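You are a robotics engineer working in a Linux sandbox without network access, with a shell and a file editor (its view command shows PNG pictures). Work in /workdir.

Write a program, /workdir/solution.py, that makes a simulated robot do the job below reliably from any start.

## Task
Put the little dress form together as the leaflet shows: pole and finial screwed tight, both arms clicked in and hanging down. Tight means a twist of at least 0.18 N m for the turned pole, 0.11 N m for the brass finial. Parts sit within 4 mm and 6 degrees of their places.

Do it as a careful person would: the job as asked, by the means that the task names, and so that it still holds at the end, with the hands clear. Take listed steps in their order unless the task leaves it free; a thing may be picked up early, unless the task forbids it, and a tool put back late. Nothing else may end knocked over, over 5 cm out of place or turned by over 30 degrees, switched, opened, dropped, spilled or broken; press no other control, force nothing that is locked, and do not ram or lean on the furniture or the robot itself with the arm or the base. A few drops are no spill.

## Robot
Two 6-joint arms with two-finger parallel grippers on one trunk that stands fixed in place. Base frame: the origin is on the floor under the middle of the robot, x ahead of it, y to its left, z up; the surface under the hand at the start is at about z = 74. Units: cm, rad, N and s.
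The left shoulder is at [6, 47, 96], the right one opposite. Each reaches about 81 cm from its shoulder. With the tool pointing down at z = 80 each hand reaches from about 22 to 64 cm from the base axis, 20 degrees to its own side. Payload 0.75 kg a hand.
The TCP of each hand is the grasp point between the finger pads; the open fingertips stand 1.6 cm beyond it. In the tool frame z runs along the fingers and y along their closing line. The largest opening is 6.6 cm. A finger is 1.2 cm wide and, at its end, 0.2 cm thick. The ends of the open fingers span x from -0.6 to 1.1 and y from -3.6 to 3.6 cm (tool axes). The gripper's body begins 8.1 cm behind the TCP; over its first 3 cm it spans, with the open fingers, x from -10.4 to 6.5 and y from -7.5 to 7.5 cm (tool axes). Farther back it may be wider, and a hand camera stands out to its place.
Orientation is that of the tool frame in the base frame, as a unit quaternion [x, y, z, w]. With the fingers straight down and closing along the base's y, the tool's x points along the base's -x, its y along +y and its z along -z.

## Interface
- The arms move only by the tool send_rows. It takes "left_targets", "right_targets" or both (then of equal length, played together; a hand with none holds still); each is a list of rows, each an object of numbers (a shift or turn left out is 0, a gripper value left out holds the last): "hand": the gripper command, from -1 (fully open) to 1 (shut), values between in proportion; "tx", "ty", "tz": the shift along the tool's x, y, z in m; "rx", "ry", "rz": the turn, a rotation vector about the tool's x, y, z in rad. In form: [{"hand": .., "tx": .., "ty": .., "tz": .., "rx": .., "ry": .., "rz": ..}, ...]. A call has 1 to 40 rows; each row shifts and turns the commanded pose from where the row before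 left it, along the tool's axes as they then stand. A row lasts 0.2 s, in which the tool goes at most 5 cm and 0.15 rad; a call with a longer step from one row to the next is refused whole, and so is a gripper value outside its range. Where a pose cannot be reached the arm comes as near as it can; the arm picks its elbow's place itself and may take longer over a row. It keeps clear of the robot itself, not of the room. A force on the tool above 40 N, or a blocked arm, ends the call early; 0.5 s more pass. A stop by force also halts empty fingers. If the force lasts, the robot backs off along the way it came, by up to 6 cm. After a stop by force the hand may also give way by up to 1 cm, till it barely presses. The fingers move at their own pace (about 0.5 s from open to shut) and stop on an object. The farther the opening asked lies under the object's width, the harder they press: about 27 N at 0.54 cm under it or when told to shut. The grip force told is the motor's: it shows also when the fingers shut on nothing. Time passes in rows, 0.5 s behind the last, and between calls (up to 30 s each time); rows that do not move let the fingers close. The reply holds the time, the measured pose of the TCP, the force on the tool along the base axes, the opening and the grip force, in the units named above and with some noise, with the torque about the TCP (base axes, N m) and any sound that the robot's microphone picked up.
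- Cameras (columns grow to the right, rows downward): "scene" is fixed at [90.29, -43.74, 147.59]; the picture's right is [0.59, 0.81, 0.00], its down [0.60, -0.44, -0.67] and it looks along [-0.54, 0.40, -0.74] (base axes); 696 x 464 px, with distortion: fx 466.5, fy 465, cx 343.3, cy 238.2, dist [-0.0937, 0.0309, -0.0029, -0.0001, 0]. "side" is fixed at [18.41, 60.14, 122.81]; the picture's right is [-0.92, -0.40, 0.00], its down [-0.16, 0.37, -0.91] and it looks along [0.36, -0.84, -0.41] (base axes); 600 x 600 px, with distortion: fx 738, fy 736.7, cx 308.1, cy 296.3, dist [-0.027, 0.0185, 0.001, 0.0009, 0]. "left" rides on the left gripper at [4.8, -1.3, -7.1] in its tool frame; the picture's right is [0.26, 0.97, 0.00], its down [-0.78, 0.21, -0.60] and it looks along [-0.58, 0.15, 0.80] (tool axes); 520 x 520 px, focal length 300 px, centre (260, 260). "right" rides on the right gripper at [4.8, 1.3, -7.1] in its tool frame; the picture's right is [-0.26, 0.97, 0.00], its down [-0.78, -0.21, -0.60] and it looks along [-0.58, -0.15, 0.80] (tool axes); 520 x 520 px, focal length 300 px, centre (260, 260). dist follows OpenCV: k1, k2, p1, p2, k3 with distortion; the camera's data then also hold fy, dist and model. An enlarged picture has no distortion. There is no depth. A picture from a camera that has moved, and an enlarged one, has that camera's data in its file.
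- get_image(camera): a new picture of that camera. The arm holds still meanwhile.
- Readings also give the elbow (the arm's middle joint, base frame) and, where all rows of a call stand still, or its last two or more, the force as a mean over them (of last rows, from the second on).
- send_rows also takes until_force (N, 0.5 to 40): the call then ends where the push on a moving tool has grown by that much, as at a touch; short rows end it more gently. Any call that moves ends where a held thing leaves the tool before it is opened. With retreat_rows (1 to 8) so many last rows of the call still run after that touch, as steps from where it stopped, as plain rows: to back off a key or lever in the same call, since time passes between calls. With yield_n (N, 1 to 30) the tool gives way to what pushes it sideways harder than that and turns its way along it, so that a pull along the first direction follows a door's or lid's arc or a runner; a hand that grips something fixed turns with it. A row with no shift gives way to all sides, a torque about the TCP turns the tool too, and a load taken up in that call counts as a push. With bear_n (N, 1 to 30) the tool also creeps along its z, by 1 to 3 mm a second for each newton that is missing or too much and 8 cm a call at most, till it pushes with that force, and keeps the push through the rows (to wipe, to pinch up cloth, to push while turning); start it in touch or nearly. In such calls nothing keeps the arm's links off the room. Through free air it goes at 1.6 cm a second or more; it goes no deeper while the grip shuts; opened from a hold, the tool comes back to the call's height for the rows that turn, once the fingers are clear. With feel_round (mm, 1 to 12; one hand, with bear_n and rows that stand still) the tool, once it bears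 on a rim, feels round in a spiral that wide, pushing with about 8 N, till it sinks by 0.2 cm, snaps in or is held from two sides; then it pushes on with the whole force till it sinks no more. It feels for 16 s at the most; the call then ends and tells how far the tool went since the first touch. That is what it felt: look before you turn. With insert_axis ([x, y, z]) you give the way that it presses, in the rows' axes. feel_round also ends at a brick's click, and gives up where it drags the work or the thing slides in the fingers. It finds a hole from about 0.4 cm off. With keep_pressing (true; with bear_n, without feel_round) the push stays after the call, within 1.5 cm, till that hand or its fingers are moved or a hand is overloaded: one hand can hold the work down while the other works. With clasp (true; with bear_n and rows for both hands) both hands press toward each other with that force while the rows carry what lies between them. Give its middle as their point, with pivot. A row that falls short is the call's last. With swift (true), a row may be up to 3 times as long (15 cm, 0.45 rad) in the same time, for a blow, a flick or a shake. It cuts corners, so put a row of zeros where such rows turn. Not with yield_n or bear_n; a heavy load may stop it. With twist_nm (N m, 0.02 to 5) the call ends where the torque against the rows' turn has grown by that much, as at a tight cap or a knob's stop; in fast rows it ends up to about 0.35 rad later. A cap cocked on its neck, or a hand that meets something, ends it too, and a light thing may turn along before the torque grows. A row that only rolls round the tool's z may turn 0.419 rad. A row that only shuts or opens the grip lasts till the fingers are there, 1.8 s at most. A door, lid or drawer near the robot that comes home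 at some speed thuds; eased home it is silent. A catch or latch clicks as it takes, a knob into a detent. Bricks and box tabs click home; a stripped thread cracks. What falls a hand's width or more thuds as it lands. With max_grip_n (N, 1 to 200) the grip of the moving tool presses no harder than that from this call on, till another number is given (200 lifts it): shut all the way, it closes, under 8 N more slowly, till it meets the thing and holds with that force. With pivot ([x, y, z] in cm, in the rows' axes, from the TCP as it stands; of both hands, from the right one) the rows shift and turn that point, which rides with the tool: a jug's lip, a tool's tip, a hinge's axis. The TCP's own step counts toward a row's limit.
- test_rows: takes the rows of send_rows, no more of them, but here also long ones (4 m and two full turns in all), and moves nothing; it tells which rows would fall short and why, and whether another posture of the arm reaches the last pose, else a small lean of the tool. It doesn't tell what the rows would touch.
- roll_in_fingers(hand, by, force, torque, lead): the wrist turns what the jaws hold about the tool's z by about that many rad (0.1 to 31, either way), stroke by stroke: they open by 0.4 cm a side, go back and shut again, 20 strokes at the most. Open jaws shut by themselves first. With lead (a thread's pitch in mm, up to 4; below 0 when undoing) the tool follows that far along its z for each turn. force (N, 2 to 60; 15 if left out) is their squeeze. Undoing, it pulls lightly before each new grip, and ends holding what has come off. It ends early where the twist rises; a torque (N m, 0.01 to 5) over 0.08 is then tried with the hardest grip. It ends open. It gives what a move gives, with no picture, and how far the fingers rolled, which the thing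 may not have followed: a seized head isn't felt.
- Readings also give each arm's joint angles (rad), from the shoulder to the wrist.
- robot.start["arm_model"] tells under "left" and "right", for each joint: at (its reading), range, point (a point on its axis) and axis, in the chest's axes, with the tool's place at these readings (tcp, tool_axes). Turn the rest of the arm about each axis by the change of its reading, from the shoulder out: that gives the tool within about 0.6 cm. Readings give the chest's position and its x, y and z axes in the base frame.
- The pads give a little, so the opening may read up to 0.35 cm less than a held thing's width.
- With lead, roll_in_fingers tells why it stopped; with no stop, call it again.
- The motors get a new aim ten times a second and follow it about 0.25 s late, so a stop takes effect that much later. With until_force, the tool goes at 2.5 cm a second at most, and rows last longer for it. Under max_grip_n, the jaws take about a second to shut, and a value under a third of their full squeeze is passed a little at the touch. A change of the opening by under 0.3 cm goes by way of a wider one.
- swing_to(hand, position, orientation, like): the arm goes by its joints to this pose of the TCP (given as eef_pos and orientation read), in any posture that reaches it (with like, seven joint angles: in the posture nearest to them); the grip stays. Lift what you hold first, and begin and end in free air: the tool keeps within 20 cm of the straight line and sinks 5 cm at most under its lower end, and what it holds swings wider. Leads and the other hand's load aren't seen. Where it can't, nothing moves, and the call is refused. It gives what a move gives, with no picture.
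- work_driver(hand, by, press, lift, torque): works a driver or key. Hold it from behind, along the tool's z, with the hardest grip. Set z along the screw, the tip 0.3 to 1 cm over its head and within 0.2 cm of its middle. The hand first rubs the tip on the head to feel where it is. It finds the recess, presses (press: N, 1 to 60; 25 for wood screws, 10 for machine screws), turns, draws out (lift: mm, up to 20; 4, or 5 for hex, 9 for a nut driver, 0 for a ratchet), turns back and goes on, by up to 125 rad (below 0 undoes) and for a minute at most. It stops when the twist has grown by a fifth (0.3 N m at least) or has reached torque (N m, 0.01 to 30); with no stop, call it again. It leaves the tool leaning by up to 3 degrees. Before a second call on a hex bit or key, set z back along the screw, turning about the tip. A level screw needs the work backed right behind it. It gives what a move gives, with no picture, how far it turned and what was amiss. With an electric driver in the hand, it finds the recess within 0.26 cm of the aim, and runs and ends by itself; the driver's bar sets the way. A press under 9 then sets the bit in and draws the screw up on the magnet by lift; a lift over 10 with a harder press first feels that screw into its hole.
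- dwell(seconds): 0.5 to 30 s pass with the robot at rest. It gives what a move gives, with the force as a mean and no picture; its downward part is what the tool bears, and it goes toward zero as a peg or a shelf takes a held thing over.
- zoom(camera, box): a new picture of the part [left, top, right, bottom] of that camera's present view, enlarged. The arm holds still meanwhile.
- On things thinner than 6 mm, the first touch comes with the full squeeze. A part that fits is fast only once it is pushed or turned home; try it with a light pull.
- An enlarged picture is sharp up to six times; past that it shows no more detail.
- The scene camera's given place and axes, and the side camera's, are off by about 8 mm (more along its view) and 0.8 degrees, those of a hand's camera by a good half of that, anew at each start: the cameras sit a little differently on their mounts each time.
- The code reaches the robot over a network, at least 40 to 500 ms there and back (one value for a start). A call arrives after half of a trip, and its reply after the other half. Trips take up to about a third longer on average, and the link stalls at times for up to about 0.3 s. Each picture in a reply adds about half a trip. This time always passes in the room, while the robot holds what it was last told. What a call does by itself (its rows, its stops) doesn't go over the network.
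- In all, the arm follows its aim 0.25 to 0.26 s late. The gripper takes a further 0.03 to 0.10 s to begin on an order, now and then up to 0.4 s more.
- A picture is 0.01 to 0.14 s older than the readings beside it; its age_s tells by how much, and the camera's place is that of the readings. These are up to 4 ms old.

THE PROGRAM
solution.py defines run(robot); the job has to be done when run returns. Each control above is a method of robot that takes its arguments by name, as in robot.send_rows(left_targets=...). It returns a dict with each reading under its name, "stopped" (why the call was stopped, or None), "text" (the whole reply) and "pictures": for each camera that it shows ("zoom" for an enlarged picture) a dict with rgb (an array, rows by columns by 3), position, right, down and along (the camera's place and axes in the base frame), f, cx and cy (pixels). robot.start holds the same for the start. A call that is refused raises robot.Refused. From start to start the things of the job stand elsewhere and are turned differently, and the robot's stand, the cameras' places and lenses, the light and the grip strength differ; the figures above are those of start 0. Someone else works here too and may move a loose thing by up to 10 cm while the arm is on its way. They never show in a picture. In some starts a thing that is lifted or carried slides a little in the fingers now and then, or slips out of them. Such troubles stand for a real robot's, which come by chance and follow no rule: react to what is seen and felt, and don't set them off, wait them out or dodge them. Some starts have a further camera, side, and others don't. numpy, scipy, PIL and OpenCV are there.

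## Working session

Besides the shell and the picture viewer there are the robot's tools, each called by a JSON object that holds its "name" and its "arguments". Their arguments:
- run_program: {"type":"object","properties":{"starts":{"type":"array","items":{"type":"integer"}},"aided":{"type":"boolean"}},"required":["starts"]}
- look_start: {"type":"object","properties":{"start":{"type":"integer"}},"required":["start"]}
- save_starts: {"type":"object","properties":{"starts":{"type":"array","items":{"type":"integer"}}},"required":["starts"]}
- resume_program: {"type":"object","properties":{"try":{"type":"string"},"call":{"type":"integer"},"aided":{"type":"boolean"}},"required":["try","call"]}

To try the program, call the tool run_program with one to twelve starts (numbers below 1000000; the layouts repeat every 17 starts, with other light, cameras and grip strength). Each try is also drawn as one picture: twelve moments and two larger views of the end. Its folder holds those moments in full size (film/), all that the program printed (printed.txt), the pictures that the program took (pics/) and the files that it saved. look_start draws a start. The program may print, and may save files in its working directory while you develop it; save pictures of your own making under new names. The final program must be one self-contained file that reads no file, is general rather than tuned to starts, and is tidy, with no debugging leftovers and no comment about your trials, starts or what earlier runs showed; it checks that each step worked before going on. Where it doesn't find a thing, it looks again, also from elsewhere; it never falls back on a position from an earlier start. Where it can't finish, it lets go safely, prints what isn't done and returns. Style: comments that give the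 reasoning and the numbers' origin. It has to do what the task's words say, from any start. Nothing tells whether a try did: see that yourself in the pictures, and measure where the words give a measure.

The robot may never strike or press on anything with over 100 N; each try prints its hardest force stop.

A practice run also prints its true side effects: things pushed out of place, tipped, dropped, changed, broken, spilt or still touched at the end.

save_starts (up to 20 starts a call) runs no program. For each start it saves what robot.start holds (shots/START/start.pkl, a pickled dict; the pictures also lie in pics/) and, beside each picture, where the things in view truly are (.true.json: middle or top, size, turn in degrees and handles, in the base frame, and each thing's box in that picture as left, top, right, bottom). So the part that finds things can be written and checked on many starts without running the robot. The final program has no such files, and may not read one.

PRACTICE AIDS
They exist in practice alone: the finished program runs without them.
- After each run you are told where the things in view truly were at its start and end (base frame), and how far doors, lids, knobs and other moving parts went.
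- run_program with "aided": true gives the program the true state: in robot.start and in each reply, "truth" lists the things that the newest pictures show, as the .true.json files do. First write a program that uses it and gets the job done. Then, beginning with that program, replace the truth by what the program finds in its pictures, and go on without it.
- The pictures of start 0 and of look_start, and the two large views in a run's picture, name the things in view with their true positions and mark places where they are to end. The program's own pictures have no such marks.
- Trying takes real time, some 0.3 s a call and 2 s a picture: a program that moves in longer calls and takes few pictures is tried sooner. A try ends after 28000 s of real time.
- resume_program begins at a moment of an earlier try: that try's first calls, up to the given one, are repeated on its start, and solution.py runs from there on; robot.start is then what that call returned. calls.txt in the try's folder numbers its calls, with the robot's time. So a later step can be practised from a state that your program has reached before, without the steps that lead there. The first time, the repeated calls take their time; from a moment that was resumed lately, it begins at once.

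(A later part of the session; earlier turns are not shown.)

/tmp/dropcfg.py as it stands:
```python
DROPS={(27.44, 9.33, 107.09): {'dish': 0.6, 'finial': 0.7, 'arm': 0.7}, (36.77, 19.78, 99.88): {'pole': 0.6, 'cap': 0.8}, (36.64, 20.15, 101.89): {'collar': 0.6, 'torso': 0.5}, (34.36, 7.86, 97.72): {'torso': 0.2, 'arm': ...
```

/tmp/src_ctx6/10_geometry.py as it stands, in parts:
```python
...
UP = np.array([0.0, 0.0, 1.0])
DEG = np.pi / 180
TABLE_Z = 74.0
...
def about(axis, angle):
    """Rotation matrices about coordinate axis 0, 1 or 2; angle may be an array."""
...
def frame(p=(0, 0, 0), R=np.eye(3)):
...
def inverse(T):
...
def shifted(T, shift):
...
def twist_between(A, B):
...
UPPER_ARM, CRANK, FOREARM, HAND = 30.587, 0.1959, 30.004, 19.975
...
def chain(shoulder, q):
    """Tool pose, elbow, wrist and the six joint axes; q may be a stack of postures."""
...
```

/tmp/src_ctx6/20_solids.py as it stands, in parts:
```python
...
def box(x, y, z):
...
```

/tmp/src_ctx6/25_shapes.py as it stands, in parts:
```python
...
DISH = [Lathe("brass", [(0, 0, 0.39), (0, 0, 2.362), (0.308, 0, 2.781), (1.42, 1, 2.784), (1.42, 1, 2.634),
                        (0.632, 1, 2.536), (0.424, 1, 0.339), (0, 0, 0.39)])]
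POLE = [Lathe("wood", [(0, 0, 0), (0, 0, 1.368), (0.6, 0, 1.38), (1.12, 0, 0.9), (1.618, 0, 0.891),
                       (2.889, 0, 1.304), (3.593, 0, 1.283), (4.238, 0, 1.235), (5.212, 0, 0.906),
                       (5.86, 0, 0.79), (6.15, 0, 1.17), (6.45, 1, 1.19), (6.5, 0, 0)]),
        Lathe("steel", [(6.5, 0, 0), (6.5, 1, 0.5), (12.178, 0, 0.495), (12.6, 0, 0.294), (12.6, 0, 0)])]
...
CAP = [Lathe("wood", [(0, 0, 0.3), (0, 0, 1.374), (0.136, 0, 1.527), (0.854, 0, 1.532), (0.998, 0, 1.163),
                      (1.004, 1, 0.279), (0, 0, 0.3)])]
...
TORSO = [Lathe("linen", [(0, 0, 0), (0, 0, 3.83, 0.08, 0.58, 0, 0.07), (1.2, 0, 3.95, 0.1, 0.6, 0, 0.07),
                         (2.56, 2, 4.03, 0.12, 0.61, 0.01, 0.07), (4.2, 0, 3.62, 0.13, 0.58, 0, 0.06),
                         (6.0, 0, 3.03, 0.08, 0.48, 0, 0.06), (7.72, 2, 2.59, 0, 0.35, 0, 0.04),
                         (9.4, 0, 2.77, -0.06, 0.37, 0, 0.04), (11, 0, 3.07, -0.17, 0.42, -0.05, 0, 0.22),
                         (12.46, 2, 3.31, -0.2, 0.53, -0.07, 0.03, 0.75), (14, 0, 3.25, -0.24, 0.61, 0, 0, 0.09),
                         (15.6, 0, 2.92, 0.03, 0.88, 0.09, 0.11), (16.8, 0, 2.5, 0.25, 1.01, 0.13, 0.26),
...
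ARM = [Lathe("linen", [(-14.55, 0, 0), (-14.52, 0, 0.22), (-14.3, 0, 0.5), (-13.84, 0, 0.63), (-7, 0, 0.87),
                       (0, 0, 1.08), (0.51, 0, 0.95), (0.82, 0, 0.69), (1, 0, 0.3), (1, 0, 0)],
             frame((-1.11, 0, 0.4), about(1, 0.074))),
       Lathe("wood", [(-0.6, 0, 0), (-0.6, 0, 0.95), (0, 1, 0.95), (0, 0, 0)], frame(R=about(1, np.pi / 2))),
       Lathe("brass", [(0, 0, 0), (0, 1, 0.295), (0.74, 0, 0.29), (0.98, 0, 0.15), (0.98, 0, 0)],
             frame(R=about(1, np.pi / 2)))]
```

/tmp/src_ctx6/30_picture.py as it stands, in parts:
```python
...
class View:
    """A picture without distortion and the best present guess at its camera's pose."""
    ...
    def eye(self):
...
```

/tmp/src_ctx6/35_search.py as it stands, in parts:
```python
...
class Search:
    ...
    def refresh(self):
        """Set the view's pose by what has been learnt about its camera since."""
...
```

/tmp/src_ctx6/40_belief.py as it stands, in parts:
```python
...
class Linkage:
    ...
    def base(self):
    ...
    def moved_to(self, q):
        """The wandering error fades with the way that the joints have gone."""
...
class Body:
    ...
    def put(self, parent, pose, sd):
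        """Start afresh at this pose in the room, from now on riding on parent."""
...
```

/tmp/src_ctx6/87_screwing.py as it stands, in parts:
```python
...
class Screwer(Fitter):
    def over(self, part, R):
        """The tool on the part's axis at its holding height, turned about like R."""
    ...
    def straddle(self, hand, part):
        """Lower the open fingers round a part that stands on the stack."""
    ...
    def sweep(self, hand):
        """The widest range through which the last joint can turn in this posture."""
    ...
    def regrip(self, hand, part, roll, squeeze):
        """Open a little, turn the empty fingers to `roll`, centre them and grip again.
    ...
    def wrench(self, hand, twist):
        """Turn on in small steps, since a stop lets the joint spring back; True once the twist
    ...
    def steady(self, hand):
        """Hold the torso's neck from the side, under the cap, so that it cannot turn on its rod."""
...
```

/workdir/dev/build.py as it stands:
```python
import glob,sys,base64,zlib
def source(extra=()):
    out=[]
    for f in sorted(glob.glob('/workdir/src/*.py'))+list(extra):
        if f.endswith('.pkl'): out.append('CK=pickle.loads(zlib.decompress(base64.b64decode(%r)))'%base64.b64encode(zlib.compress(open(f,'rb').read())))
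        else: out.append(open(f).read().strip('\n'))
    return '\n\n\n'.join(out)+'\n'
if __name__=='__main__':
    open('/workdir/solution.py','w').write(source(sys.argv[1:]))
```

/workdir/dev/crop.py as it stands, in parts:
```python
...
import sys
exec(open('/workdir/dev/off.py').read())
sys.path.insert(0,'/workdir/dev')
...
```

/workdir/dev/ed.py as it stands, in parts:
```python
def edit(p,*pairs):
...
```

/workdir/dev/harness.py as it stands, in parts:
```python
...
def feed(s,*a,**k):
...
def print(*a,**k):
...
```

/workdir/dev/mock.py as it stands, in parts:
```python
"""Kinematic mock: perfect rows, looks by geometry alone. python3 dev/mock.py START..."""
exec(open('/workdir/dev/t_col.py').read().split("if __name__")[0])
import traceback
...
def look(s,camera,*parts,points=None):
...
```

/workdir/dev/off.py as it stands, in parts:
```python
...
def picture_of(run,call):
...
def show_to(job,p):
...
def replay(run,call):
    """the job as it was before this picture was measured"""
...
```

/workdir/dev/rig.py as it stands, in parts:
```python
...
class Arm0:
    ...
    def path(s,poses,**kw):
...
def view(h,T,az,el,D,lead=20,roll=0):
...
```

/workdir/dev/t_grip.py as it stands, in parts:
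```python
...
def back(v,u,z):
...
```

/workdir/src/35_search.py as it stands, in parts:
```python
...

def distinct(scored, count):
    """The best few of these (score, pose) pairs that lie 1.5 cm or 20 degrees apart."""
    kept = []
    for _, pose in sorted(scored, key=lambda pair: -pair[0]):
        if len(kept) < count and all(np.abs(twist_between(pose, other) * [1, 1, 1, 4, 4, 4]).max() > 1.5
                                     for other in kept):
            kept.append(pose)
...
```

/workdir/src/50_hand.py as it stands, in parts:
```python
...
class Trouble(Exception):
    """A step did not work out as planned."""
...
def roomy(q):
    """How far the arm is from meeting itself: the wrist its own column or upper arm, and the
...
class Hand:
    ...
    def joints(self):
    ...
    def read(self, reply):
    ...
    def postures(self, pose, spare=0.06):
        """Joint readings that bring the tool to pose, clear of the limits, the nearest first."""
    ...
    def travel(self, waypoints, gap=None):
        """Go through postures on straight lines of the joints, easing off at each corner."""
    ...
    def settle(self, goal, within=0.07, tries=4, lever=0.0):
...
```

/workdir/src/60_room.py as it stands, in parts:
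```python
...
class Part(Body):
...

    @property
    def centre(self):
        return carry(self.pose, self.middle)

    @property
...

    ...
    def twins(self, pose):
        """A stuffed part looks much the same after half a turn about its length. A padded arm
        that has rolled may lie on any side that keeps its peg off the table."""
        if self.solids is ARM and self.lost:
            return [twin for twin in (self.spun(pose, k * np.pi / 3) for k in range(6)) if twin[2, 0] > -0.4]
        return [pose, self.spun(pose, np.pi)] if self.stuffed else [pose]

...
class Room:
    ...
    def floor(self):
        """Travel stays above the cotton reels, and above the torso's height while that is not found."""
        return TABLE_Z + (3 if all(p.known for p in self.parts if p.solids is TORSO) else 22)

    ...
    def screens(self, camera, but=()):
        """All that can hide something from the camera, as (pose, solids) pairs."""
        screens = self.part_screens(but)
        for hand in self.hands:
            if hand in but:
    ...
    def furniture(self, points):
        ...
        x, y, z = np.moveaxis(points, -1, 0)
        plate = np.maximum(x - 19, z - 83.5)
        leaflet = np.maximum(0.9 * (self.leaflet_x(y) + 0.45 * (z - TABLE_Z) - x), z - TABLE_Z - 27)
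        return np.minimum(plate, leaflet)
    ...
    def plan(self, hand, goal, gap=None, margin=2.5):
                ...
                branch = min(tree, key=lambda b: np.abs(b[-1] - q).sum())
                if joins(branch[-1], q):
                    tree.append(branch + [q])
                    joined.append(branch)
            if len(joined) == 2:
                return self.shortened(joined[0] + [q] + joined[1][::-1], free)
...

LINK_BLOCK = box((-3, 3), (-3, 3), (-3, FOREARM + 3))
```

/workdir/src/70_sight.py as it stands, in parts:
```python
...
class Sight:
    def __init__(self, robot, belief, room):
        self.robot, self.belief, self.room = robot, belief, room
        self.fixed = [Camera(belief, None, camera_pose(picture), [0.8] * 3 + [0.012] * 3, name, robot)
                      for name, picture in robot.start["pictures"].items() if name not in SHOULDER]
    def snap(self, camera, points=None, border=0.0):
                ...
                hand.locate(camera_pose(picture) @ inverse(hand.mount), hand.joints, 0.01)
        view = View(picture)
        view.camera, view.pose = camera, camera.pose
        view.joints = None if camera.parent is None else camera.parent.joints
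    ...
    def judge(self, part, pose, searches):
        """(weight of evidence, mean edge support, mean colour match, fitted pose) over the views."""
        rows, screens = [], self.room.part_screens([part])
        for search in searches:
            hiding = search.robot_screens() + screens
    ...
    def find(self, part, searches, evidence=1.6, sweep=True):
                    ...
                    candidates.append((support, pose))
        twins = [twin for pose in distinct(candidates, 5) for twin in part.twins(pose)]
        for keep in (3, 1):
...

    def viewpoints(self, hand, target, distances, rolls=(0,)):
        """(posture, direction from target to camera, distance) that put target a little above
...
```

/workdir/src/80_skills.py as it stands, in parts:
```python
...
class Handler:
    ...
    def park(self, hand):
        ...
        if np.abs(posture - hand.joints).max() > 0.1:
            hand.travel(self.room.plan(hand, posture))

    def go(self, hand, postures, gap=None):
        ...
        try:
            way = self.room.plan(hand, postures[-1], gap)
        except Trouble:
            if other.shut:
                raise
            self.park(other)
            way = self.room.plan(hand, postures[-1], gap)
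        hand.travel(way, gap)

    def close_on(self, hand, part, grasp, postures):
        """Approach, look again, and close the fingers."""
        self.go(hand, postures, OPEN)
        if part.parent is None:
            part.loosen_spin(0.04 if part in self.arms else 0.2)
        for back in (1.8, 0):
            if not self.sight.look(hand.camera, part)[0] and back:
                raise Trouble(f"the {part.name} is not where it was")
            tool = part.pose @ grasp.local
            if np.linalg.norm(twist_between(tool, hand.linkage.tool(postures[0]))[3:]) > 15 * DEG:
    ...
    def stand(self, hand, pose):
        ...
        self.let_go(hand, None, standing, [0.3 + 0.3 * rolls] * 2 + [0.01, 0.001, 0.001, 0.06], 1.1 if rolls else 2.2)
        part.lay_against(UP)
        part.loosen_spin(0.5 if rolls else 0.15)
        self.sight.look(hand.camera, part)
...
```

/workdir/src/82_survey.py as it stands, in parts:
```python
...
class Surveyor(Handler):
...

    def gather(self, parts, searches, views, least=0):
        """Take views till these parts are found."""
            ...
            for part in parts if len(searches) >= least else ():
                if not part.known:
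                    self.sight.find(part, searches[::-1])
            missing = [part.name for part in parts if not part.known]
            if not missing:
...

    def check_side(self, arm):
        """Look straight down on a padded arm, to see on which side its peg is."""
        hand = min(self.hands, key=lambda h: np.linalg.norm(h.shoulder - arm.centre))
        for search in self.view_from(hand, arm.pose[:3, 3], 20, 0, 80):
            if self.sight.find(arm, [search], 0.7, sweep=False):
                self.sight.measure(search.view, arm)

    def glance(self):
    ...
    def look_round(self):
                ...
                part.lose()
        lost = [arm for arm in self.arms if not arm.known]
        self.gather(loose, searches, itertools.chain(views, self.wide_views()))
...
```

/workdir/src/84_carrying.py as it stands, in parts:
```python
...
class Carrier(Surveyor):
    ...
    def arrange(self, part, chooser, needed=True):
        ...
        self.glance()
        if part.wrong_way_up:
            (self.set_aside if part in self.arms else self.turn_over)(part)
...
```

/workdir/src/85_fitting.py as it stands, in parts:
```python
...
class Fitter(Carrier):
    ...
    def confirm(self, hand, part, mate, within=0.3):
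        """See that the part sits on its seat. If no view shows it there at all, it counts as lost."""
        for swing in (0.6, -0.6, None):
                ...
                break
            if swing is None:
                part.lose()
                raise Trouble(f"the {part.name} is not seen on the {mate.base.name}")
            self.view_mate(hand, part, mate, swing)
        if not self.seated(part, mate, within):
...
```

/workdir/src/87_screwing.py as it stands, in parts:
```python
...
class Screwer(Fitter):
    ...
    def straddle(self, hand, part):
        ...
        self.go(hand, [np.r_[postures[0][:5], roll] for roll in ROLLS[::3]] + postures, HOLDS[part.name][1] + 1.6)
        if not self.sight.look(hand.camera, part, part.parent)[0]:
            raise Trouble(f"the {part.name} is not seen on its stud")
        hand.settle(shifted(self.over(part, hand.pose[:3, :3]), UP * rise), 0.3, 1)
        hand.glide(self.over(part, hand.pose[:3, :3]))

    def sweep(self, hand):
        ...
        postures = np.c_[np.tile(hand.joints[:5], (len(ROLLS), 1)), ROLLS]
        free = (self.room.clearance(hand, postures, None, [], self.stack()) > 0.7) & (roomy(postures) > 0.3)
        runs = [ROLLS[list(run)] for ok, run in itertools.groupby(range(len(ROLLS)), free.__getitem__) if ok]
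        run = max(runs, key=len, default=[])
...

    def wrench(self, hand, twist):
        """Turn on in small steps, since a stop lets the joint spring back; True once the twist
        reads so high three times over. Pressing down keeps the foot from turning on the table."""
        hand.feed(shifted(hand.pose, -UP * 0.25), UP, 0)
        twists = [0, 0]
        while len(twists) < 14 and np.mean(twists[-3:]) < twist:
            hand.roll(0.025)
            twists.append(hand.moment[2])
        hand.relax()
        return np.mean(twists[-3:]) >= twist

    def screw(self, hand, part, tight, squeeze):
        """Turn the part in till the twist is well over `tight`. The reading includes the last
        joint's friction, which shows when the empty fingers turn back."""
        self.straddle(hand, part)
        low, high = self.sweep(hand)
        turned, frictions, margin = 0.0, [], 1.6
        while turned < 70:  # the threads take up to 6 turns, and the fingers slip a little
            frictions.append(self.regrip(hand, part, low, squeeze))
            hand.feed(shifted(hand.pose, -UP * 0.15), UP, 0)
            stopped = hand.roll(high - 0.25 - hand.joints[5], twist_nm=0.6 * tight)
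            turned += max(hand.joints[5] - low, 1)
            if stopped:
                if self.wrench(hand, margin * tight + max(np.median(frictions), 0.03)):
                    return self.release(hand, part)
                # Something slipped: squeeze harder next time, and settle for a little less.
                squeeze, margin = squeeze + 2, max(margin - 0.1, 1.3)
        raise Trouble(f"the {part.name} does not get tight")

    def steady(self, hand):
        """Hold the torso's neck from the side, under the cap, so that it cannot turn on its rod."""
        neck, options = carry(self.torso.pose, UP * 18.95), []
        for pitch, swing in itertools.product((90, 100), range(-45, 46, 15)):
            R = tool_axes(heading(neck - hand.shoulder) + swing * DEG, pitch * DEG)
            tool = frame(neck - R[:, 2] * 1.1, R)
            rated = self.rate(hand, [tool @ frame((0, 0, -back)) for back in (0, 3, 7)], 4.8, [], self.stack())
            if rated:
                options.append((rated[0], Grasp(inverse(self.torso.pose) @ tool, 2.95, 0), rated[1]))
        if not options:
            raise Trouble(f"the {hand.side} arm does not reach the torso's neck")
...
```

View /tmp/s.png

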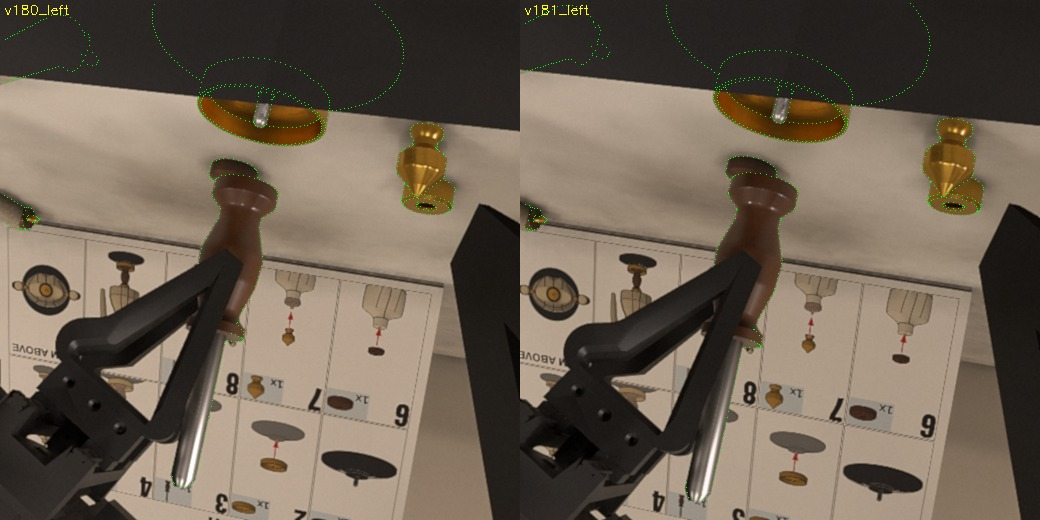

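```bash
cd /workdir; cat > /tmp/wr.py <<'E'
import sys,glob,re
for d in sorted(sum((glob.glob('/workdir/runs/%s_*'%a) for a in sys.argv[1:]),[])):
    try: L=open(d+'/log.txt').read().split('\n')
    except: continue
    step=None;seq=[];g=None;fr=[]
    for l in L:
        m=re.search(r'== STEP (\d+)',l)
        if m: step=int(m.group(1));fr=[]
        if step not in (3,7): continue
        m=re.search(r'grip1 .* gap ([\d.]+) ([\d.]+)',l)
        if m and float(m.group(2))>3: g=m.group(2)
        m=re.search(r' roll1 .*Mz (-?[\d.]+)',l)
        if m: seq.append(round(float(m.group(1))*100))
        m=re.search(r' roll1\d .*Mz (-?[\d.]+) q.* (-2\.\d+)\s*\]',l)
        if m: fr.append(-round(float(m.group(1))*100))
        if 'relax' in l and seq:
            print(d[-11:],'pole' if step==3 else 'fin ','grip',g,'fr',sorted(fr)[len(fr)//2] if fr else None,*seq);seq=[]
E
python3 /tmp/wr.py 036 039 040 042 | sort -k2,2 -s | cut -c1-120
```

```text
036_start34 fin  grip 19.5 fr 3 15 20 20 16 23 23
036_start36 fin  grip 18.8 fr 4 26 31 28
036_start38 fin  grip 17.9 fr 6 19 20 20 23 24 22 28
036_start39 fin  grip 18.5 fr 4 24 31 30
039_start52 fin  grip 19.0 fr 6 20 20 22 22 18 23 22 25 23 27
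039_start54 fin  grip 19.4 fr 3 19 29 20
039_start57 fin  grip 21.3 fr 5 17 15 16 19 17 13 19 16 20 20 20 21
039_start57 fin  grip 21.3 fr 6 17 18 18 20 20 21 18 19 20 16 22 19
039_start57 fin  grip 21.5 fr 6 -4 18 22 22
039_start58 fin  grip 19.0 fr 5 23 21 24
039_start62 fin  grip 19.7 fr 5 19 19 18 21 23 18 22 19 18 21 25 24
042_start61 fin  grip 19.1 fr 5 19 20 23 25
042_start64 fin  grip 19.0 fr 3 17 16 18 18 16 16 17 21 22 24
042_start65 fin  grip 20.1 fr 3 18 16 15 14 14 14 17 17 17 18 18 18
042_start65 fin  grip 20.9 fr 3 19 18 15 20 17 21 16 24
042_start66 fin  grip 18.2 fr 7 19 28 23 23
042_start67 fin  grip 23.7 fr 4 20 20 21 19 22 25
036_start34 pole grip 33.5 fr 5 15 31 33 35 33 44
036_start36 pole grip 33.1 fr 5 10 27 36 46
036_start38 pole grip 30.4 fr 5 23 31 33 37 41
036_start39 pole grip 32.7 fr 8 19 18 23 27 24 29 25 28 28 31 36 39
036_start39 pole grip 33.0 fr 8 15 19 18 20 20 20 24 23 26 30 29 37
036_start39 pole grip 32.9 fr 8 -4 28 34 35
036_start43 pole grip 23.4 fr 5 20 20 27 33 36 41
039_start52 pole grip 33.2 fr 4 21 29 32 34 36
039_start54 pole grip 27.7 fr 4 13 32 35 40
039_start57 pole grip 20.8 fr 6 18 16 16 19 20 20 18 25 24 26 28 29
039_start57 pole grip 20.9 fr 6 17 26 24 29 23 35 23 19 18 21 22 14
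039_start57 pole grip 20.7 fr 6 11 19 15 18 23 21 25 25 37 29
039_start58 pole grip 33.6 fr 4 21 28 24 30 32 31 40
039_start62 pole grip 20.1 fr 6 30 37 35
042_start61 pole grip 33.2 fr 7 29 28 31 35 28 36 33 37
042_start64 pole grip 33.3 fr 6 12 34 39 41
042_start65 pole grip 30.0 fr 4 24 28 31 34 34
042_start66 pole grip 32.8 fr 6 17 24 17 30 31 27 28 25 27 25 21 22
042_start66 pole grip 33.0 fr 6 31 35 39
042_start67 pole grip 23.1 fr 6 17 22 18 20 21 23 21 25 26 28 32 32
042_start67 pole grip 23.3 fr 6 14 31 29 33 37
042_start71 pole grip 22.9 fr 3 25 22 27 28 29 32 19 21 18 25 22 22
042_start71 pole grip 22.9 fr 3 26 21 21 23 22 18 18 22 20 18 16 16
042_start71 pole grip 18.3 fr 3 17 13 22 19 36 18 17 7 18 16 3 9
042_start71 pole grip 18.1 fr 3 9 7 3 1 4 6 3 1 4 8 23 23
042_start71 pole grip 18.4 fr 3 37 54
```

```bash
cd /workdir; rm -rf /tmp/src_ctx7; cp -r src /tmp/src_ctx7; cat > /tmp/e1.py <<'E'
import sys; sys.path.insert(0,'/workdir/dev')
from ed import edit
edit('src/87_screwing.py',
('''        self.sight.look(hand.camera, part, part.parent)
        hand.settle(self.over(part, hand.pose[:3, :3]), 0.12, 2)
        hand.grip(0, squeeze)
        return friction
''','''        if self.sight.look(hand.camera, part, part.parent) == [False, False]:
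            raise Trouble(f"the {part.name} is not between the fingers")
        hand.settle(self.over(part, hand.pose[:3, :3]), 0.12, 2)
        hand.grip(0, squeeze)
        self.check_grip(hand, part)
        return friction

    @staticmethod
    def check_grip(hand, part):
        if abs(hand.gap - HOLDS[part.name][1]) > 0.4:
            raise Trouble(f"the fingers are {hand.gap:.1f} cm apart on the {part.name}")
'''),
(('    def wrench(','    def steady('),'''    def wrench(self, hand, twist):
        """Turn on in small steps, since a stop lets the joint spring back, till the twist reads so
        high three times over. Returns the most that it did. It ends early where the twist falls
        off, for slipping fingers soon squeeze the part out sideways. Pressing down keeps the foot
        from turning on the table."""
        hand.feed(shifted(hand.pose, -UP * 0.25), UP, 0)
        twists, most = [0, 0], 0
        while len(twists) < 16 and most < twist and np.mean(twists[-3:]) > most - twist / 6:
            hand.roll(0.025)
            twists.append(hand.moment[2])
            most = max(most, np.mean(twists[-3:]))
        hand.relax()
        return most

    def screw(self, hand, part, tight, squeeze):
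        """Turn the part in till the twist is well over `tight`. The reading includes the last
        joint's friction, which shows when the empty fingers turn back."""
        self.straddle(hand, part)
        low, high = self.sweep(hand)
        turned, frictions, margin, snug = 0.0, [], 1.45, False
        while turned < 70:  # the threads take up to 6 turns, and the fingers slip a little
            frictions.append(self.regrip(hand, part, max(low, hand.joints[5] - 1.2) if snug else low, squeeze))
            if not snug:
                hand.feed(shifted(hand.pose, -UP * 0.15), UP, 0)
                snug = hand.roll(high - 0.25 - hand.joints[5], twist_nm=0.6 * tight)
                turned += hand.joints[5] - low
                self.check_grip(hand, part)
            if snug:
                friction = max(np.median(frictions), 0.03)
                twist = self.wrench(hand, 1.6 * tight + friction) - friction
                self.check_grip(hand, part)
                if twist >= margin * tight:
                    return self.release(hand, part)
                # Squeeze harder next time, and settle for a little less.
                turned, squeeze, margin = turned + 4, squeeze + 2, max(margin - 0.05, 1.25)
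                snug = twist > 0.6 * tight
        raise Trouble(f"the {part.name} does not get tight")

'''),
('''        free = (self.room.clearance(hand, postures, None, [], self.stack()) > 0.7) & (roomy(postures) > 0.3)
''','''        # The other hand's fingers may be just under these, round the torso's neck.
        free = (self.room.clearance(hand, postures, None, [], self.stack()) > 0.2) & (roomy(postures) > 0.3) \\
            & (self.room.clearance(hand, postures, None, [], [*self.stack(), self.room.other(hand)]) > 0.7)
'''))
edit('src/60_room.py',
('''        screens = self.part_screens(but)
        for hand in self.hands:''','''        screens = self.part_screens(but) + [(np.eye(4), [PLATE])]
        for hand in self.hands:'''),
('''        plate = np.maximum(x - 19, z - 83.5)
''','''        plate = np.maximum(x - PLATE_X, z - PLATE_Z)
'''),
('''LINK_BLOCK = box((-3, 3), (-3, 3), (-3, FOREARM + 3))''','''LINK_BLOCK = box((-3, 3), (-3, 3), (-3, FOREARM + 3))
PLATE_X, PLATE_Z = 19, 83.5  # the front and the top of the plate that the arms stand on
PLATE = box((-20, PLATE_X), (-60, 60), (TABLE_Z - 5, PLATE_Z))'''),
('''        """A stuffed part looks much the same after half a turn about its length. A padded arm
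        that has rolled may lie on any side that keeps its peg off the table."""
        if self.solids is ARM and self.lost:
            return [twin for twin in (self.spun(pose, k * np.pi / 3) for k in range(6)) if twin[2, 0] > -0.4]
''','''        """Poses that look much like this one: a stuffed part after half a turn about its length.
        Once it has been handled or lost, a padded arm may lie on any side that keeps its peg off
        the table, and a flat part upside down."""
        if self.solids is ARM and self.lost:
            return [twin for twin in (self.spun(pose, k * np.pi / 3) for k in range(6)) if twin[2, 0] > -0.4]
        if self.solids in (DISH, CAP) and self.lost:
            return [pose, pose @ frame(2 * self.middle, about(0, np.pi))]
'''),
('''        return TABLE_Z + (3 if all(p.known for p in self.parts if p.solids is TORSO) else 22)''',
'''        return TABLE_Z + (3 if all(p.root.known for p in self.parts if p.solids in (POLE, TORSO)) else 22)'''),
('''Travel stays above the cotton reels, and above the torso's height while that is not found.''','''Travel stays above the cotton reels, and above the tall parts' height while one is not found.'''),
('''                if joins(branch[-1], q):
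                    tree.append(branch + [q])
                    joined.append(branch)
''','''                step = branch[-1] + (q - branch[-1]) * 0.15
                if joins(branch[-1], q):
                    tree.append(branch + [q])
                    joined.append(branch)
                elif abs(step[4]) > hand.STRAIGHT and joins(branch[-1], step):
                    tree.append(branch + [step])
'''))
edit('src/70_sight.py',
('''        self.robot, self.belief, self.room = robot, belief, room
''','''        self.robot, self.belief, self.room, self.newest = robot, belief, room, None
'''),
('''        view = View(picture)
        view.camera, view.pose''','''        view = self.newest = View(picture)
        view.camera, view.pose'''),
('''        rows, screens = [], self.room.part_screens([part])
''','''        rows, riders = [], [p for p in self.room.parts if p is not part and p.rides_on(part)]
        screens = self.room.part_screens([part, *riders]) + [(pose @ inverse(part.pose) @ p.pose, p.solids) for p in riders]
'''),
(('        twins = [twin for pose in distinct(candidates, 5)','    def viewpoints('),'''        verdicts = self.rank(part, distinct(candidates, 5), searches, evidence)
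        if not verdicts:
            return False
        _, support, tint, pose = verdicts[0]
        if support < (0.62 if part.stuffed else 0.76) or support + 0.6 * tint < 1.0:
            return False
        part.place(pose)
        return True

    def rank(self, part, poses, searches, evidence):
        """The best verdict on these poses and their twins, as a list of one or none. Twins are
        made anew from each round's best fits, so that all start from the same outline. A part is
        less likely to lie the wrong way up."""
        for keep in (3, 2, 1):
            twins = distinct([(-i, twin) for i, pose in enumerate(poses) for twin in part.twins(pose)], 30, 0.3)
            verdicts = [v for v in (self.judge(part, pose, searches) for pose in twins) if v[0] >= evidence]
            verdicts = sorted(verdicts, key=lambda v: 0.06 * part.wrong_way_up(v[3]) - v[1] - 0.6 * v[2])[:keep]
            poses = [v[3] for v in verdicts]
        return verdicts

    def lies_otherwise(self, part):
        """Whether the newest picture clearly shows a loose part as a twin of how it is believed to
        lie. If so, the belief is put right."""
        if len(part.twins(part.pose)) == 1 or part.heavy:
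            return False
        searches = [Search(self.newest, self.room.screens(self.newest.camera, self.room.parts))]
        _, believed_support, believed_tint, _ = self.judge(part, part.pose, searches)
        for _, support, tint, pose in self.rank(part, [part.pose], searches, 0.4):
            if support > 0.76 and support + 0.6 * tint > believed_support + 0.6 * believed_tint + 0.1 and \\
                    np.linalg.norm(twist_between(part.pose, pose)[3:]) > 0.5:
                part.place(pose)
                return True
        return False

'''))
edit('src/60_room.py',
('''    @property
    def wrong_way_up(self):
        return self.pose[2, 0] > np.sin(28 * DEG) if self.solids is ARM else self.pose[2, 2] < -0.7
''','''    def wrong_way_up(self, pose):
        return pose[2, 0] > np.sin(28 * DEG) if self.solids is ARM else pose[2, 2] < -0.7

    def place(self, pose):
        """Take it to lie on the table where a search has found it."""
        sinking, tilting = (0.02, 0.015) if self.solids is ARM else (0.02, 0.001) if abs(pose[2, 2]) > 0.9 else (0.3, 0.04)
        self.put(None, pose, [0.8, 0.8, sinking, tilting, tilting, 0.06])
        self.known = True
'''))
edit('src/35_search.py',
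('''def distinct(scored, count):
    """The best few of these (score, pose) pairs that lie 1.5 cm or 20 degrees apart."""''','''def distinct(scored, count, apart=1.5):
    """The best few of these (score, pose) pairs that lie so many cm apart; 15 degrees count as one."""'''),
('.max() > 1.5\n','.max() > apart\n'))
edit('src/84_carrying.py',('if part.wrong_way_up:','if part.wrong_way_up(part.pose):'))
edit('src/80_skills.py',
('''            if not self.sight.look(hand.camera, part)[0] and back:
                raise Trouble(f"the {part.name} is not where it was")
''','''            seen = self.sight.look(hand.camera, part)[0]
            if back and part.parent is None and self.sight.lies_otherwise(part):
                raise Trouble(f"the {part.name} lies another way round")
            if back and not seen:
                raise Trouble(f"the {part.name} is not where it was")
'''),
('''            way = self.room.plan(hand, postures[-1], gap)
        except Trouble:
            if other.shut:
                raise
            self.park(other)
            way = self.room.plan(hand, postures[-1], gap)
        hand.travel(way, gap)''','''            way = self.room.plan(hand, postures[-1], gap)
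        except Trouble:
            if not other.shut:
                self.park(other)
            way = self.tight_way(hand, postures[-1], gap)
        hand.travel(way, gap)

    def tight_way(self, hand, posture, gap=None):
        """A way with the usual margin, or else with half of it."""
        try:
            return self.room.plan(hand, posture, gap)
        except Trouble:
            return self.room.plan(hand, posture, gap, 1.2)'''),
('hand.travel(self.room.plan(hand, posture))','hand.travel(self.tight_way(hand, posture))'),
('''        part.lay_against(UP)
        part.loosen_spin(0.5 if rolls else 0.15)''','''        part.lost |= rolls
        part.lay_against(UP)
        part.loosen_spin(0.5 if rolls else 0.15)'''))
edit('src/82_survey.py',
('''    def check_side(self, arm):
        """Look straight down on a padded arm, to see on which side its peg is."""
        hand = min(self.hands, key=lambda h: np.linalg.norm(h.shoulder - arm.centre))
        for search in self.view_from(hand, arm.pose[:3, 3], 20, 0, 80):
            if self.sight.find(arm, [search], 0.7, sweep=False):
                self.sight.measure(search.view, arm)
''','''    def check_side(self, part):
        """Look down on a part from close by: that shows on which side a padded arm has its peg,
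        and which way up a flat part lies."""
        hand = min(self.hands, key=lambda h: (h.shut, np.linalg.norm(h.shoulder - part.centre)))
        for search in self.view_from(hand, part.pose[:3, 3], 20, 0, 80 if part in self.arms else 60):
            if self.sight.find(part, [search], 0.7, sweep=False):
                self.sight.measure(search.view, part)
'''),
(('        lost = [arm for arm in self.arms if not arm.known]',None),'''        lost = [part for part in loose if not part.known]
        self.gather(lost, searches, itertools.chain(views, self.wide_views()))
        for part in lost:
            if part.parent is None and len(part.twins(part.pose)) > 1 and not part.heavy:
                self.check_side(part)
'''),
('''                if not part.known:
                    self.sight.find(part, searches[::-1])
''','''                if not part.known and not self.back_on_seat(part, searches):
                    self.sight.find(part, searches[::-1])
'''),
('''    def gather(self, parts''','''    def back_on_seat(self, part, searches):
        """Whether the views show a lost part on its seat after all. It is then taken to be there."""
        mates = [self.socket(1), self.socket(-1)] if part in self.arms else [self.mates.get(part)]
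        for mate in mates if part.lost else ():
            if mate and mate.base.known and mate.base in self.stack():
                seat = mate.base.pose @ mate.seat
                if not any(p.known and np.linalg.norm(p.pose[:3, 3] - seat[:3, 3]) < 0.3 for p in self.parts):
                    for search in searches:
                        search.refresh()
                    evidence, support, tint, _ = self.sight.judge(part, seat, searches)
                    if evidence > 0.8 and support > 0.72 and tint > 0.3:
                        part.put(mate.base, seat, [0.15, 0.15, 0.3, 0.05, 0.02, 0.02])
                        part.known = True
                        return True
        return False

    def gather(self, parts'''))
edit('src/85_fitting.py',
('''            if swing is None:
                part.lose()
''','''            if swing is None:
                if self.sight.look(hand.camera, part.root) != [False]:
                    part.lose()
'''),
('''"""See that the part sits on its seat. If no view shows it there at all, it counts as lost."""''','''"""See that the part sits on its seat. If no view shows it there at all, it counts as lost,
        unless the whole form has been shifted."""'''))
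E
python3 /tmp/e1.py && python3 dev/build.py && grep -n "wrong_way_up\|\.lost" src/*.py dev/harness.py dev/mock.py dev/drops.py | cut -c1-150; cat src/20_solids.py | sed -n '/^def hidden/,$p'
```

```text
src/60_room.py:32:        self.name, self.solids, self.heavy, self.known, self.lost = name, solids, heavy, False, False
src/60_room.py:70:    def wrong_way_up(self, pose):
src/60_room.py:81:        self.known, self.lost = False, True
src/60_room.py:91:        if self.solids is ARM and self.lost:
src/60_room.py:93:        if self.solids in (DISH, CAP) and self.lost:
src/70_sight.py:169:        ways = [part.rests(), *(part.falls() if part.lost else ())]
src/70_sight.py:178:                if support > 0.55 and tint > 0.3 and all(np.quantile(d, 0.08 * part.lost) > -0.3 for d in depths):
src/70_sight.py:196:            verdicts = sorted(verdicts, key=lambda v: 0.06 * part.wrong_way_up(v[3]) - v[1] - 0.6 * v[2])[:keep]
src/80_skills.py:330:        part.lost |= rolls
src/82_survey.py:41:        for mate in mates if part.lost else ():
src/84_carrying.py:127:        if part.wrong_way_up(part.pose):
dev/harness.py:89:        if x: n.local=x[0];n.parent=None if x[1] is None else job.belief.nodes[x[1]];n.known=x[2];n.lost=isinstance(n,Part) and (not
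def hidden(points, eye, screens):
    """Which points lie behind one of the screens, each a (pose, solids) pair."""
    out = np.zeros(len(points), bool)
    for pose, solids in screens:
        back = inverse(pose)
        local, local_eye = carry(back, points), carry(back, eye)
        for solid in solids:
            if not out.all():
                out[~out] = solid.hides(local[~out], local_eye)
    return out
```

```bash
cd /workdir; sed -i 's/self\.lost\b/self.upset/g; s/part\.lost\b/part.upset/g' src/*.py; sed -i 's/n\.lost=/n.upset=/' dev/harness.py; sed -n 80,100p dev/harness.py | cut -c1-260; python3 - <<'E'
import sys; sys.path.insert(0,'/workdir/dev')
from ed import edit
edit('src/82_survey.py',('seat = mate.base.pose @ mate.seat\n                if not any(p.known and np.linalg.norm(p.pose[:3, 3] - seat[:3, 3]) < 0.3','seat = mate.base.pose @ shifted(mate.seat, mate.out * mate.loose / 2)\n                if not any(p in self.arms and p.known and np.linalg.norm(p.pose[:3, 3] - seat[:3, 3]) < 1'))
E
python3 dev/build.py; cat > /tmp/t6.py <<'E'
exec(open('/workdir/dev/off.py').read())
import time
for call in (39,41):
    job,cam,first=replay('042_start61',call)
    s=job.sight.scan(cam)
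    for arm in job.arms:
        r=job.sight.find(arm,[s],0.7,sweep=False);print('X',call,r,arm.centre.round(1),np.round(job.sight.judge(arm,arm.pose,[s])[:3],2))
for run,call,k in (('042_start61',643,None),('042_start61',581,None),('042_start59',99,1)):
  for upset in (False,True):
    job,cam,first=replay(run,call);p=first[0];p.upset=upset
    job.sight.look(cam,p);t=time.time();print('X',run,call,upset,p.name,job.sight.lies_otherwise(p),p.centre.round(1),p.pose[2,:3].round(2),round(time.time()-t,2))
job,cam,first=replay('042_start80',117)
h=job.left
mv=job.deliver(h,job.free_places(h.held,h),3)
for m in (2.5,1.2):
    t=time.time()
    try: print('X',len(job.room.plan(h,mv.leaving[-1],None,m)),time.time()-t)
    except Trouble as e: print('X',e,time.time()-t)
# the shifted foot
calls=sorted(int(os.path.basename(f)[:-4]) for f in glob.glob('/workdir/runs/042_start71/st/*'));calls=[c for c in calls if 349<=c<=375]
job,cam,first=replay('042_start71',calls[0]);S=[]
for c in calls[:4]:
    j2,cam2,_=replay('042_start71',c)
    for a,b in zip(job.hands,j2.hands): a.linkage.moved_to(b.joints);a.gap=b.gap
    show_to(job,picture_of('042_start71',c));S.append(job.sight.scan([x for x in job.belief.nodes if isinstance(x,Camera) and x.name==cam2.name][0]))
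job.foot.lose();job.pole.upset=True;job.pole.known=False
job.gather([job.foot,job.pole],S,iter(()));print('X',job.foot.centre,job.pole.centre,job.pole.parent.name)
E
python3 /tmp/t6.py 2>&1 | grep "^X\|Error\|Trouble\|line"
```

```text
    job.robot.dwell(seconds=0.5)
    pickle.dump(snapshot(job),open('ck_%s.pkl'%name,'wb'));log('CHECKPOINT',name,G['calls'],'t',G['t'])
def restore(cls,robot,d):
    pics={}
    for n,(f,c,size) in d['lens'].items():
        pics[n]=dict(rgb=np.zeros((size[1],size[0],3),np.uint8),position=[0,0,0],right=[1,0,0],down=[0,1,0],along=[0,0,1],f=f,cx=c[0]+.5,cy=c[1]+.5)
    robot.start=dict(robot.start if 'left_eef_pos' in robot.start else robot.dwell(seconds=0.5),pictures=pics)
    job=cls(robot)
    for n,x in zip(job.belief.nodes,d['nodes']):
        if x: n.local=x[0];n.parent=None if x[1] is None else job.belief.nodes[x[1]];n.known=x[2];n.upset=isinstance(n,Part) and (not n.known or abs(n.local[2,2])<.7 and n.solids is not ARM)
    for h,x in zip(job.hands,d['hands']):
        for k in('mount','command','way','shut','way_out','strength','holding_gap'): setattr(h,k,x.get(k,1.))
        h.linkage.errors=x['err'];h.held=None if x['held'] is None else job.parts[x['held']]
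    job.belief.covariance=d['cov'];vars(job.room).update(d['room']);G['calls']=d['calls']
    if d['worker'] is not None: job.worker,job.helper,job.place=job.hands[d['worker']],job.hands[1-d['worker']],d['place']
    return job
def mv(m): return 'None' if m is None else '%s cost %.1f pitch %.0f -> %s'%(m.hand.side,m.cost,angle_between(-m.grasp.local[:3,2],UP)/DEG if m.grasp else 0,m.goal[:3,3].round(0))
def loud(cls,name,fmt=None,cmp=False):
    f=getattr(cls,name)
    def g(s,*a,**k):
        nm=[x.name if isinstance(x,Part) else x.side if isinstance(x,Hand) else mv(x) if isinstance(x,Move) else '' for x in a];t=time.process_time();held=[x.held for x in a if isinstance(x,Hand) and x.held]
X 39 True [ 43.8 -16.4  74.9] [1.   0.9  0.69]
X 39 True [48.6 -9.3 74.9] [1.   0.78 0.68]
X 41 True [ 43.8 -16.4  74.9] [0.83 0.89 0.64]
X 41 True [48.7 -9.  74.9] [1.   0.83 0.7 ]
X 042_start61 643 False padded arm True [48.8 -9.1 74.9] [ 0.02 -1.    0.02] 0.56
X 042_start61 643 True padded arm True [48.8 -9.1 74.9] [ 0.02 -1.    0.02] 0.91
X 042_start61 581 False padded arm False [ 43.8 -16.4  74.8] [-0.04  1.    0.03] 0.45
X 042_start61 581 True padded arm False [ 43.8 -16.4  74.8] [-0.04  1.    0.03] 0.84
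X 042_start59 99 False pin dish False [48.5 13.5 74.6] [ 0.  0. -1.] 0.0
X 042_start59 99 True pin dish True [48.4 13.4 74.6] [ 0. -0.  1.] 1.01
X no free way for the left arm 4.537507772445679
X 5 1.4218616485595703
X [36.912 19.296 76.   ] [36.921 19.296 83.1  ] iron foot
```

```bash
cd /workdir; for d in runs/042_* runs/039_*; do echo $d $(grep -o "real [0-9]*" $d/log.txt | tail -1) $(stat -c %y $d/ck_1.pkl | cut -c12-19) $(stat -c %y $d/log.txt | cut -c12-19) $(tail -1 $d/calls.txt | cut -c1-40); done; cat /tmp/mall.sh; (time A="0 1 2 3 4 5 6 7 8" B="9 10 11 12 13 14 15 16" bash /tmp/mall.sh) 2>&1 | cut -c1-200 | tail -30
```

```text
runs/042_start59 real 710 02:35:05 02:44:04 289 642.3 s send_rows
runs/042_start61 real 3365 02:36:02 03:28:45 1271 2304.1 s send_rows
runs/042_start64 real 1982 02:35:15 03:05:17 792 1570.8 s send_rows
runs/042_start65 real 1756 02:35:52 03:01:56 752 1340.2 s send_rows
runs/042_start66 real 1511 02:35:35 02:57:50 660 1165.5 s send_rows
runs/042_start67 real 1848 02:35:47 03:03:28 773 1493.5 s send_rows
runs/042_start71 real 2051 02:34:56 03:06:26 628 1859.6 s send_rows
runs/042_start80 real 505 02:35:34 02:40:39 132 400.0 s send_rows
runs/039_start52 real 2467 01:06:35 01:44:19 1028 1646.0 s send_rows
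runs/039_start54 real 1804 01:06:14 01:32:56 764 1295.3 s send_rows
runs/039_start57 real 1742 01:06:28 01:31:55 779 1286.8 s send_rows
runs/039_start58 real 2567 01:06:10 01:45:40 1132 1634.2 s send_rows
runs/039_start62 real 1673 01:06:51 01:31:06 819 1301.7 s send_rows
cd /workdir; export OMP_NUM_THREADS=1 OPENBLAS_NUM_THREADS=1
(python3 dev/mock.py ${A:-0 1 2 3 4 5 6 7 8} > /tmp/m1.txt 2>&1 &  python3 dev/mock.py ${B:-9 10 11 12 13 14 15 16} > /tmp/m2.txt 2>&1; wait)
cat /tmp/m1.txt /tmp/m2.txt | sed -e "s/ cpu [0-9]*\.[0-9]$//" -e "s/cost //; s/pitch /p/; s/    arrange /  /; s/[(')]//g; s/ -> .*//; s/left/L/; s/right/R/; s/  */ /g; s/\(iron\|pin\|turned\|brass\|linen\|neck\|padded\) //g; s/, \([LR]\)/ \1/; s/plan_work//; s/array//" | tr '\n' ';' | sed 's/START/\nS/g' | cut -c1-420; echo

S 0;  L, [35., 14., 74.], []; arm R 1.7 p89; arm R 0.9 p89; foot R 1.0 p30; shift foot R 1.0 p30; dish L 1.0 p20; pole L 0.5 p20; collar R 1.6 p40; arm R 1.7 p89; arm R 0.9 p89; torso R 1.4 p70; cap L
S 9;  L, [38., 16., 74.], [cap]; shift cap L 0.6 p0; arm R 1.0 p89;Traceback most recent call last:; File "/workdir/dev/mock.py", line 96, in <module>; try: step; ~~~~^^; File "/workdir/src/84_carryin


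real	0m11.112s
user	0m16.460s
sys	0m0.207s
```

```bash
cd /workdir; tail -12 /tmp/m2.txt | cut -c1-200; sed -n 1,200p dev/mock.py | grep -n "look\|sight" | cut -c1-200
```

```text
    self.take(part, move)
    ~~~~~~~~~^^^^^^^^^^^^
  File "/workdir/src/80_skills.py", line 250, in take
    self.close_on(hand, part, grasp, move.taking)
    ~~~~~~~~~~~~~^^^^^^^^^^^^^^^^^^^^^^^^^^^^^^^^
  File "/workdir/src/80_skills.py", line 228, in close_on
    if back and part.parent is None and self.sight.lies_otherwise(part):
                                        ~~~~~~~~~~~~~~~~~~~~~~~~~^^^^^^
  File "/workdir/src/70_sight.py", line 205, in lies_otherwise
    searches = [Search(self.newest, self.room.screens(self.newest.camera, self.room.parts))]
                                                      ^^^^^^^^^^^^^^^^^^
AttributeError: 'NoneType' object has no attribute 'camera'
1:"""Kinematic mock: perfect rows, looks by geometry alone. python3 dev/mock.py START..."""
46:def look(s,camera,*parts,points=None):
52:        if VERB>1 or not out[-1] and VERB: print('      look',camera.name,p.name,n,'%.2f'%e.share,sys._getframe(1).f_code.co_name)
54:Sight.look=look
80:Job.look_round=Job.glance=lambda s:None
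```

```bash
cd /workdir; sed -i 's/^Sight.look=look$/Sight.look=look;Sight.lies_otherwise=lambda s,p:False/' dev/mock.py; (time bash /tmp/mall.sh) > /tmp/mall.txt 2>&1; grep -c "^S [0-9]" /tmp/mall.txt; grep -i "trouble\|error\|fail\|Traceback" /tmp/m1.txt /tmp/m2.txt | cut -c1-200 | head; tail -4 /tmp/mall.txt; tail -3 /tmp/m1.txt; cat dev/drops.py | head -50; cat dev/mkdrops.py
```

```text
17

real	3m37.365s
user	6m17.573s
sys	0m0.555s
    arrange ('padded arm', 'right cost 0.9 pitch 89 -> [ 31.   7. 100.]') cpu 0.0
    arrange ('padded arm', 'right cost 0.8 pitch 89 -> [ 30.   8. 100.]') cpu 0.0
  end t 868 calls 355 pics 112 cpu 25
_send2=Hand.send
def dropping(s,rows,**k):
    D=G.get('drops',{});names=[f.name for f in traceback.extract_stack()]
    if s.held is not None and s.held.name.split()[-1] in D and len(rows)>12 and 'go' in names and ('put_down' not in names or s.held.name=='iron foot'):
        n=int(D.pop(s.held.name.split()[-1])*(len(rows)-6))
        log('DROP',s.held.name,'row',n,'of',len(rows))
        r=_send2(s,rows[:n]+[dict(rows[n],hand=max(1-2*(s.gap+1.2)/OPEN,-1)),rows[n+1],{},{},{}]+[{'hand':1.0},{},{}],**k)
        return dict(r,stopped='the held thing left the tool (test)')
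    return _send2(s,rows,**k)
Hand.send=dropping
_main=main
def main(robot):
    if robot.start.get('t',1)==0:
        globals().pop('CK',None)
        key=min(DROPS,key=lambda p:np.linalg.norm(np.subtract(p,robot.start['left_eef_pos'])))
        G['drops']=dict(DROPS[key]);log('DROPS',G['drops'])
    _main(robot)
import pickle,sys
D=eval(sys.argv[1])
open('/tmp/dropcfg.py','w').write('DROPS=%r\n'%{tuple(pickle.load(open('/workdir/shots/%d/start.pkl'%k,'rb'))['left_eef_pos']):v for k,v in D.items()})
```

```bash
cd /workdir; python3 - <<'E'
s=open('dev/drops.py').read()
s=s.replace("G['drops']=dict(DROPS[key]);","G['drops']=dict(DROPS[key]) if np.linalg.norm(np.subtract(key,robot.start['left_eef_pos']))<.05 else {};")
open('dev/drops.py','w').write(s)
E
python3 dev/mkdrops.py "{35:dict(dish=.6,finial=.7),37:dict(pole=.6,cap=.8),40:dict(collar=.6,torso=.5),41:dict(arm=.3,foot=.5),42:dict(arm=.7,cap=.4),44:dict(torso=.2,pole=.3)}"; grep -n "5400" dev/harness.py | cut -c1-160; sed -i 's/5400/3000/' dev/harness.py; python3 dev/build.py dev/harness.py /tmp/dropcfg.py dev/drops.py; python3 -c "import ast;ast.parse(open('/workdir/solution.py').read())"
```

```text
14:            if time.time()-T0>G.get('cap',5400): raise SystemExit
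```

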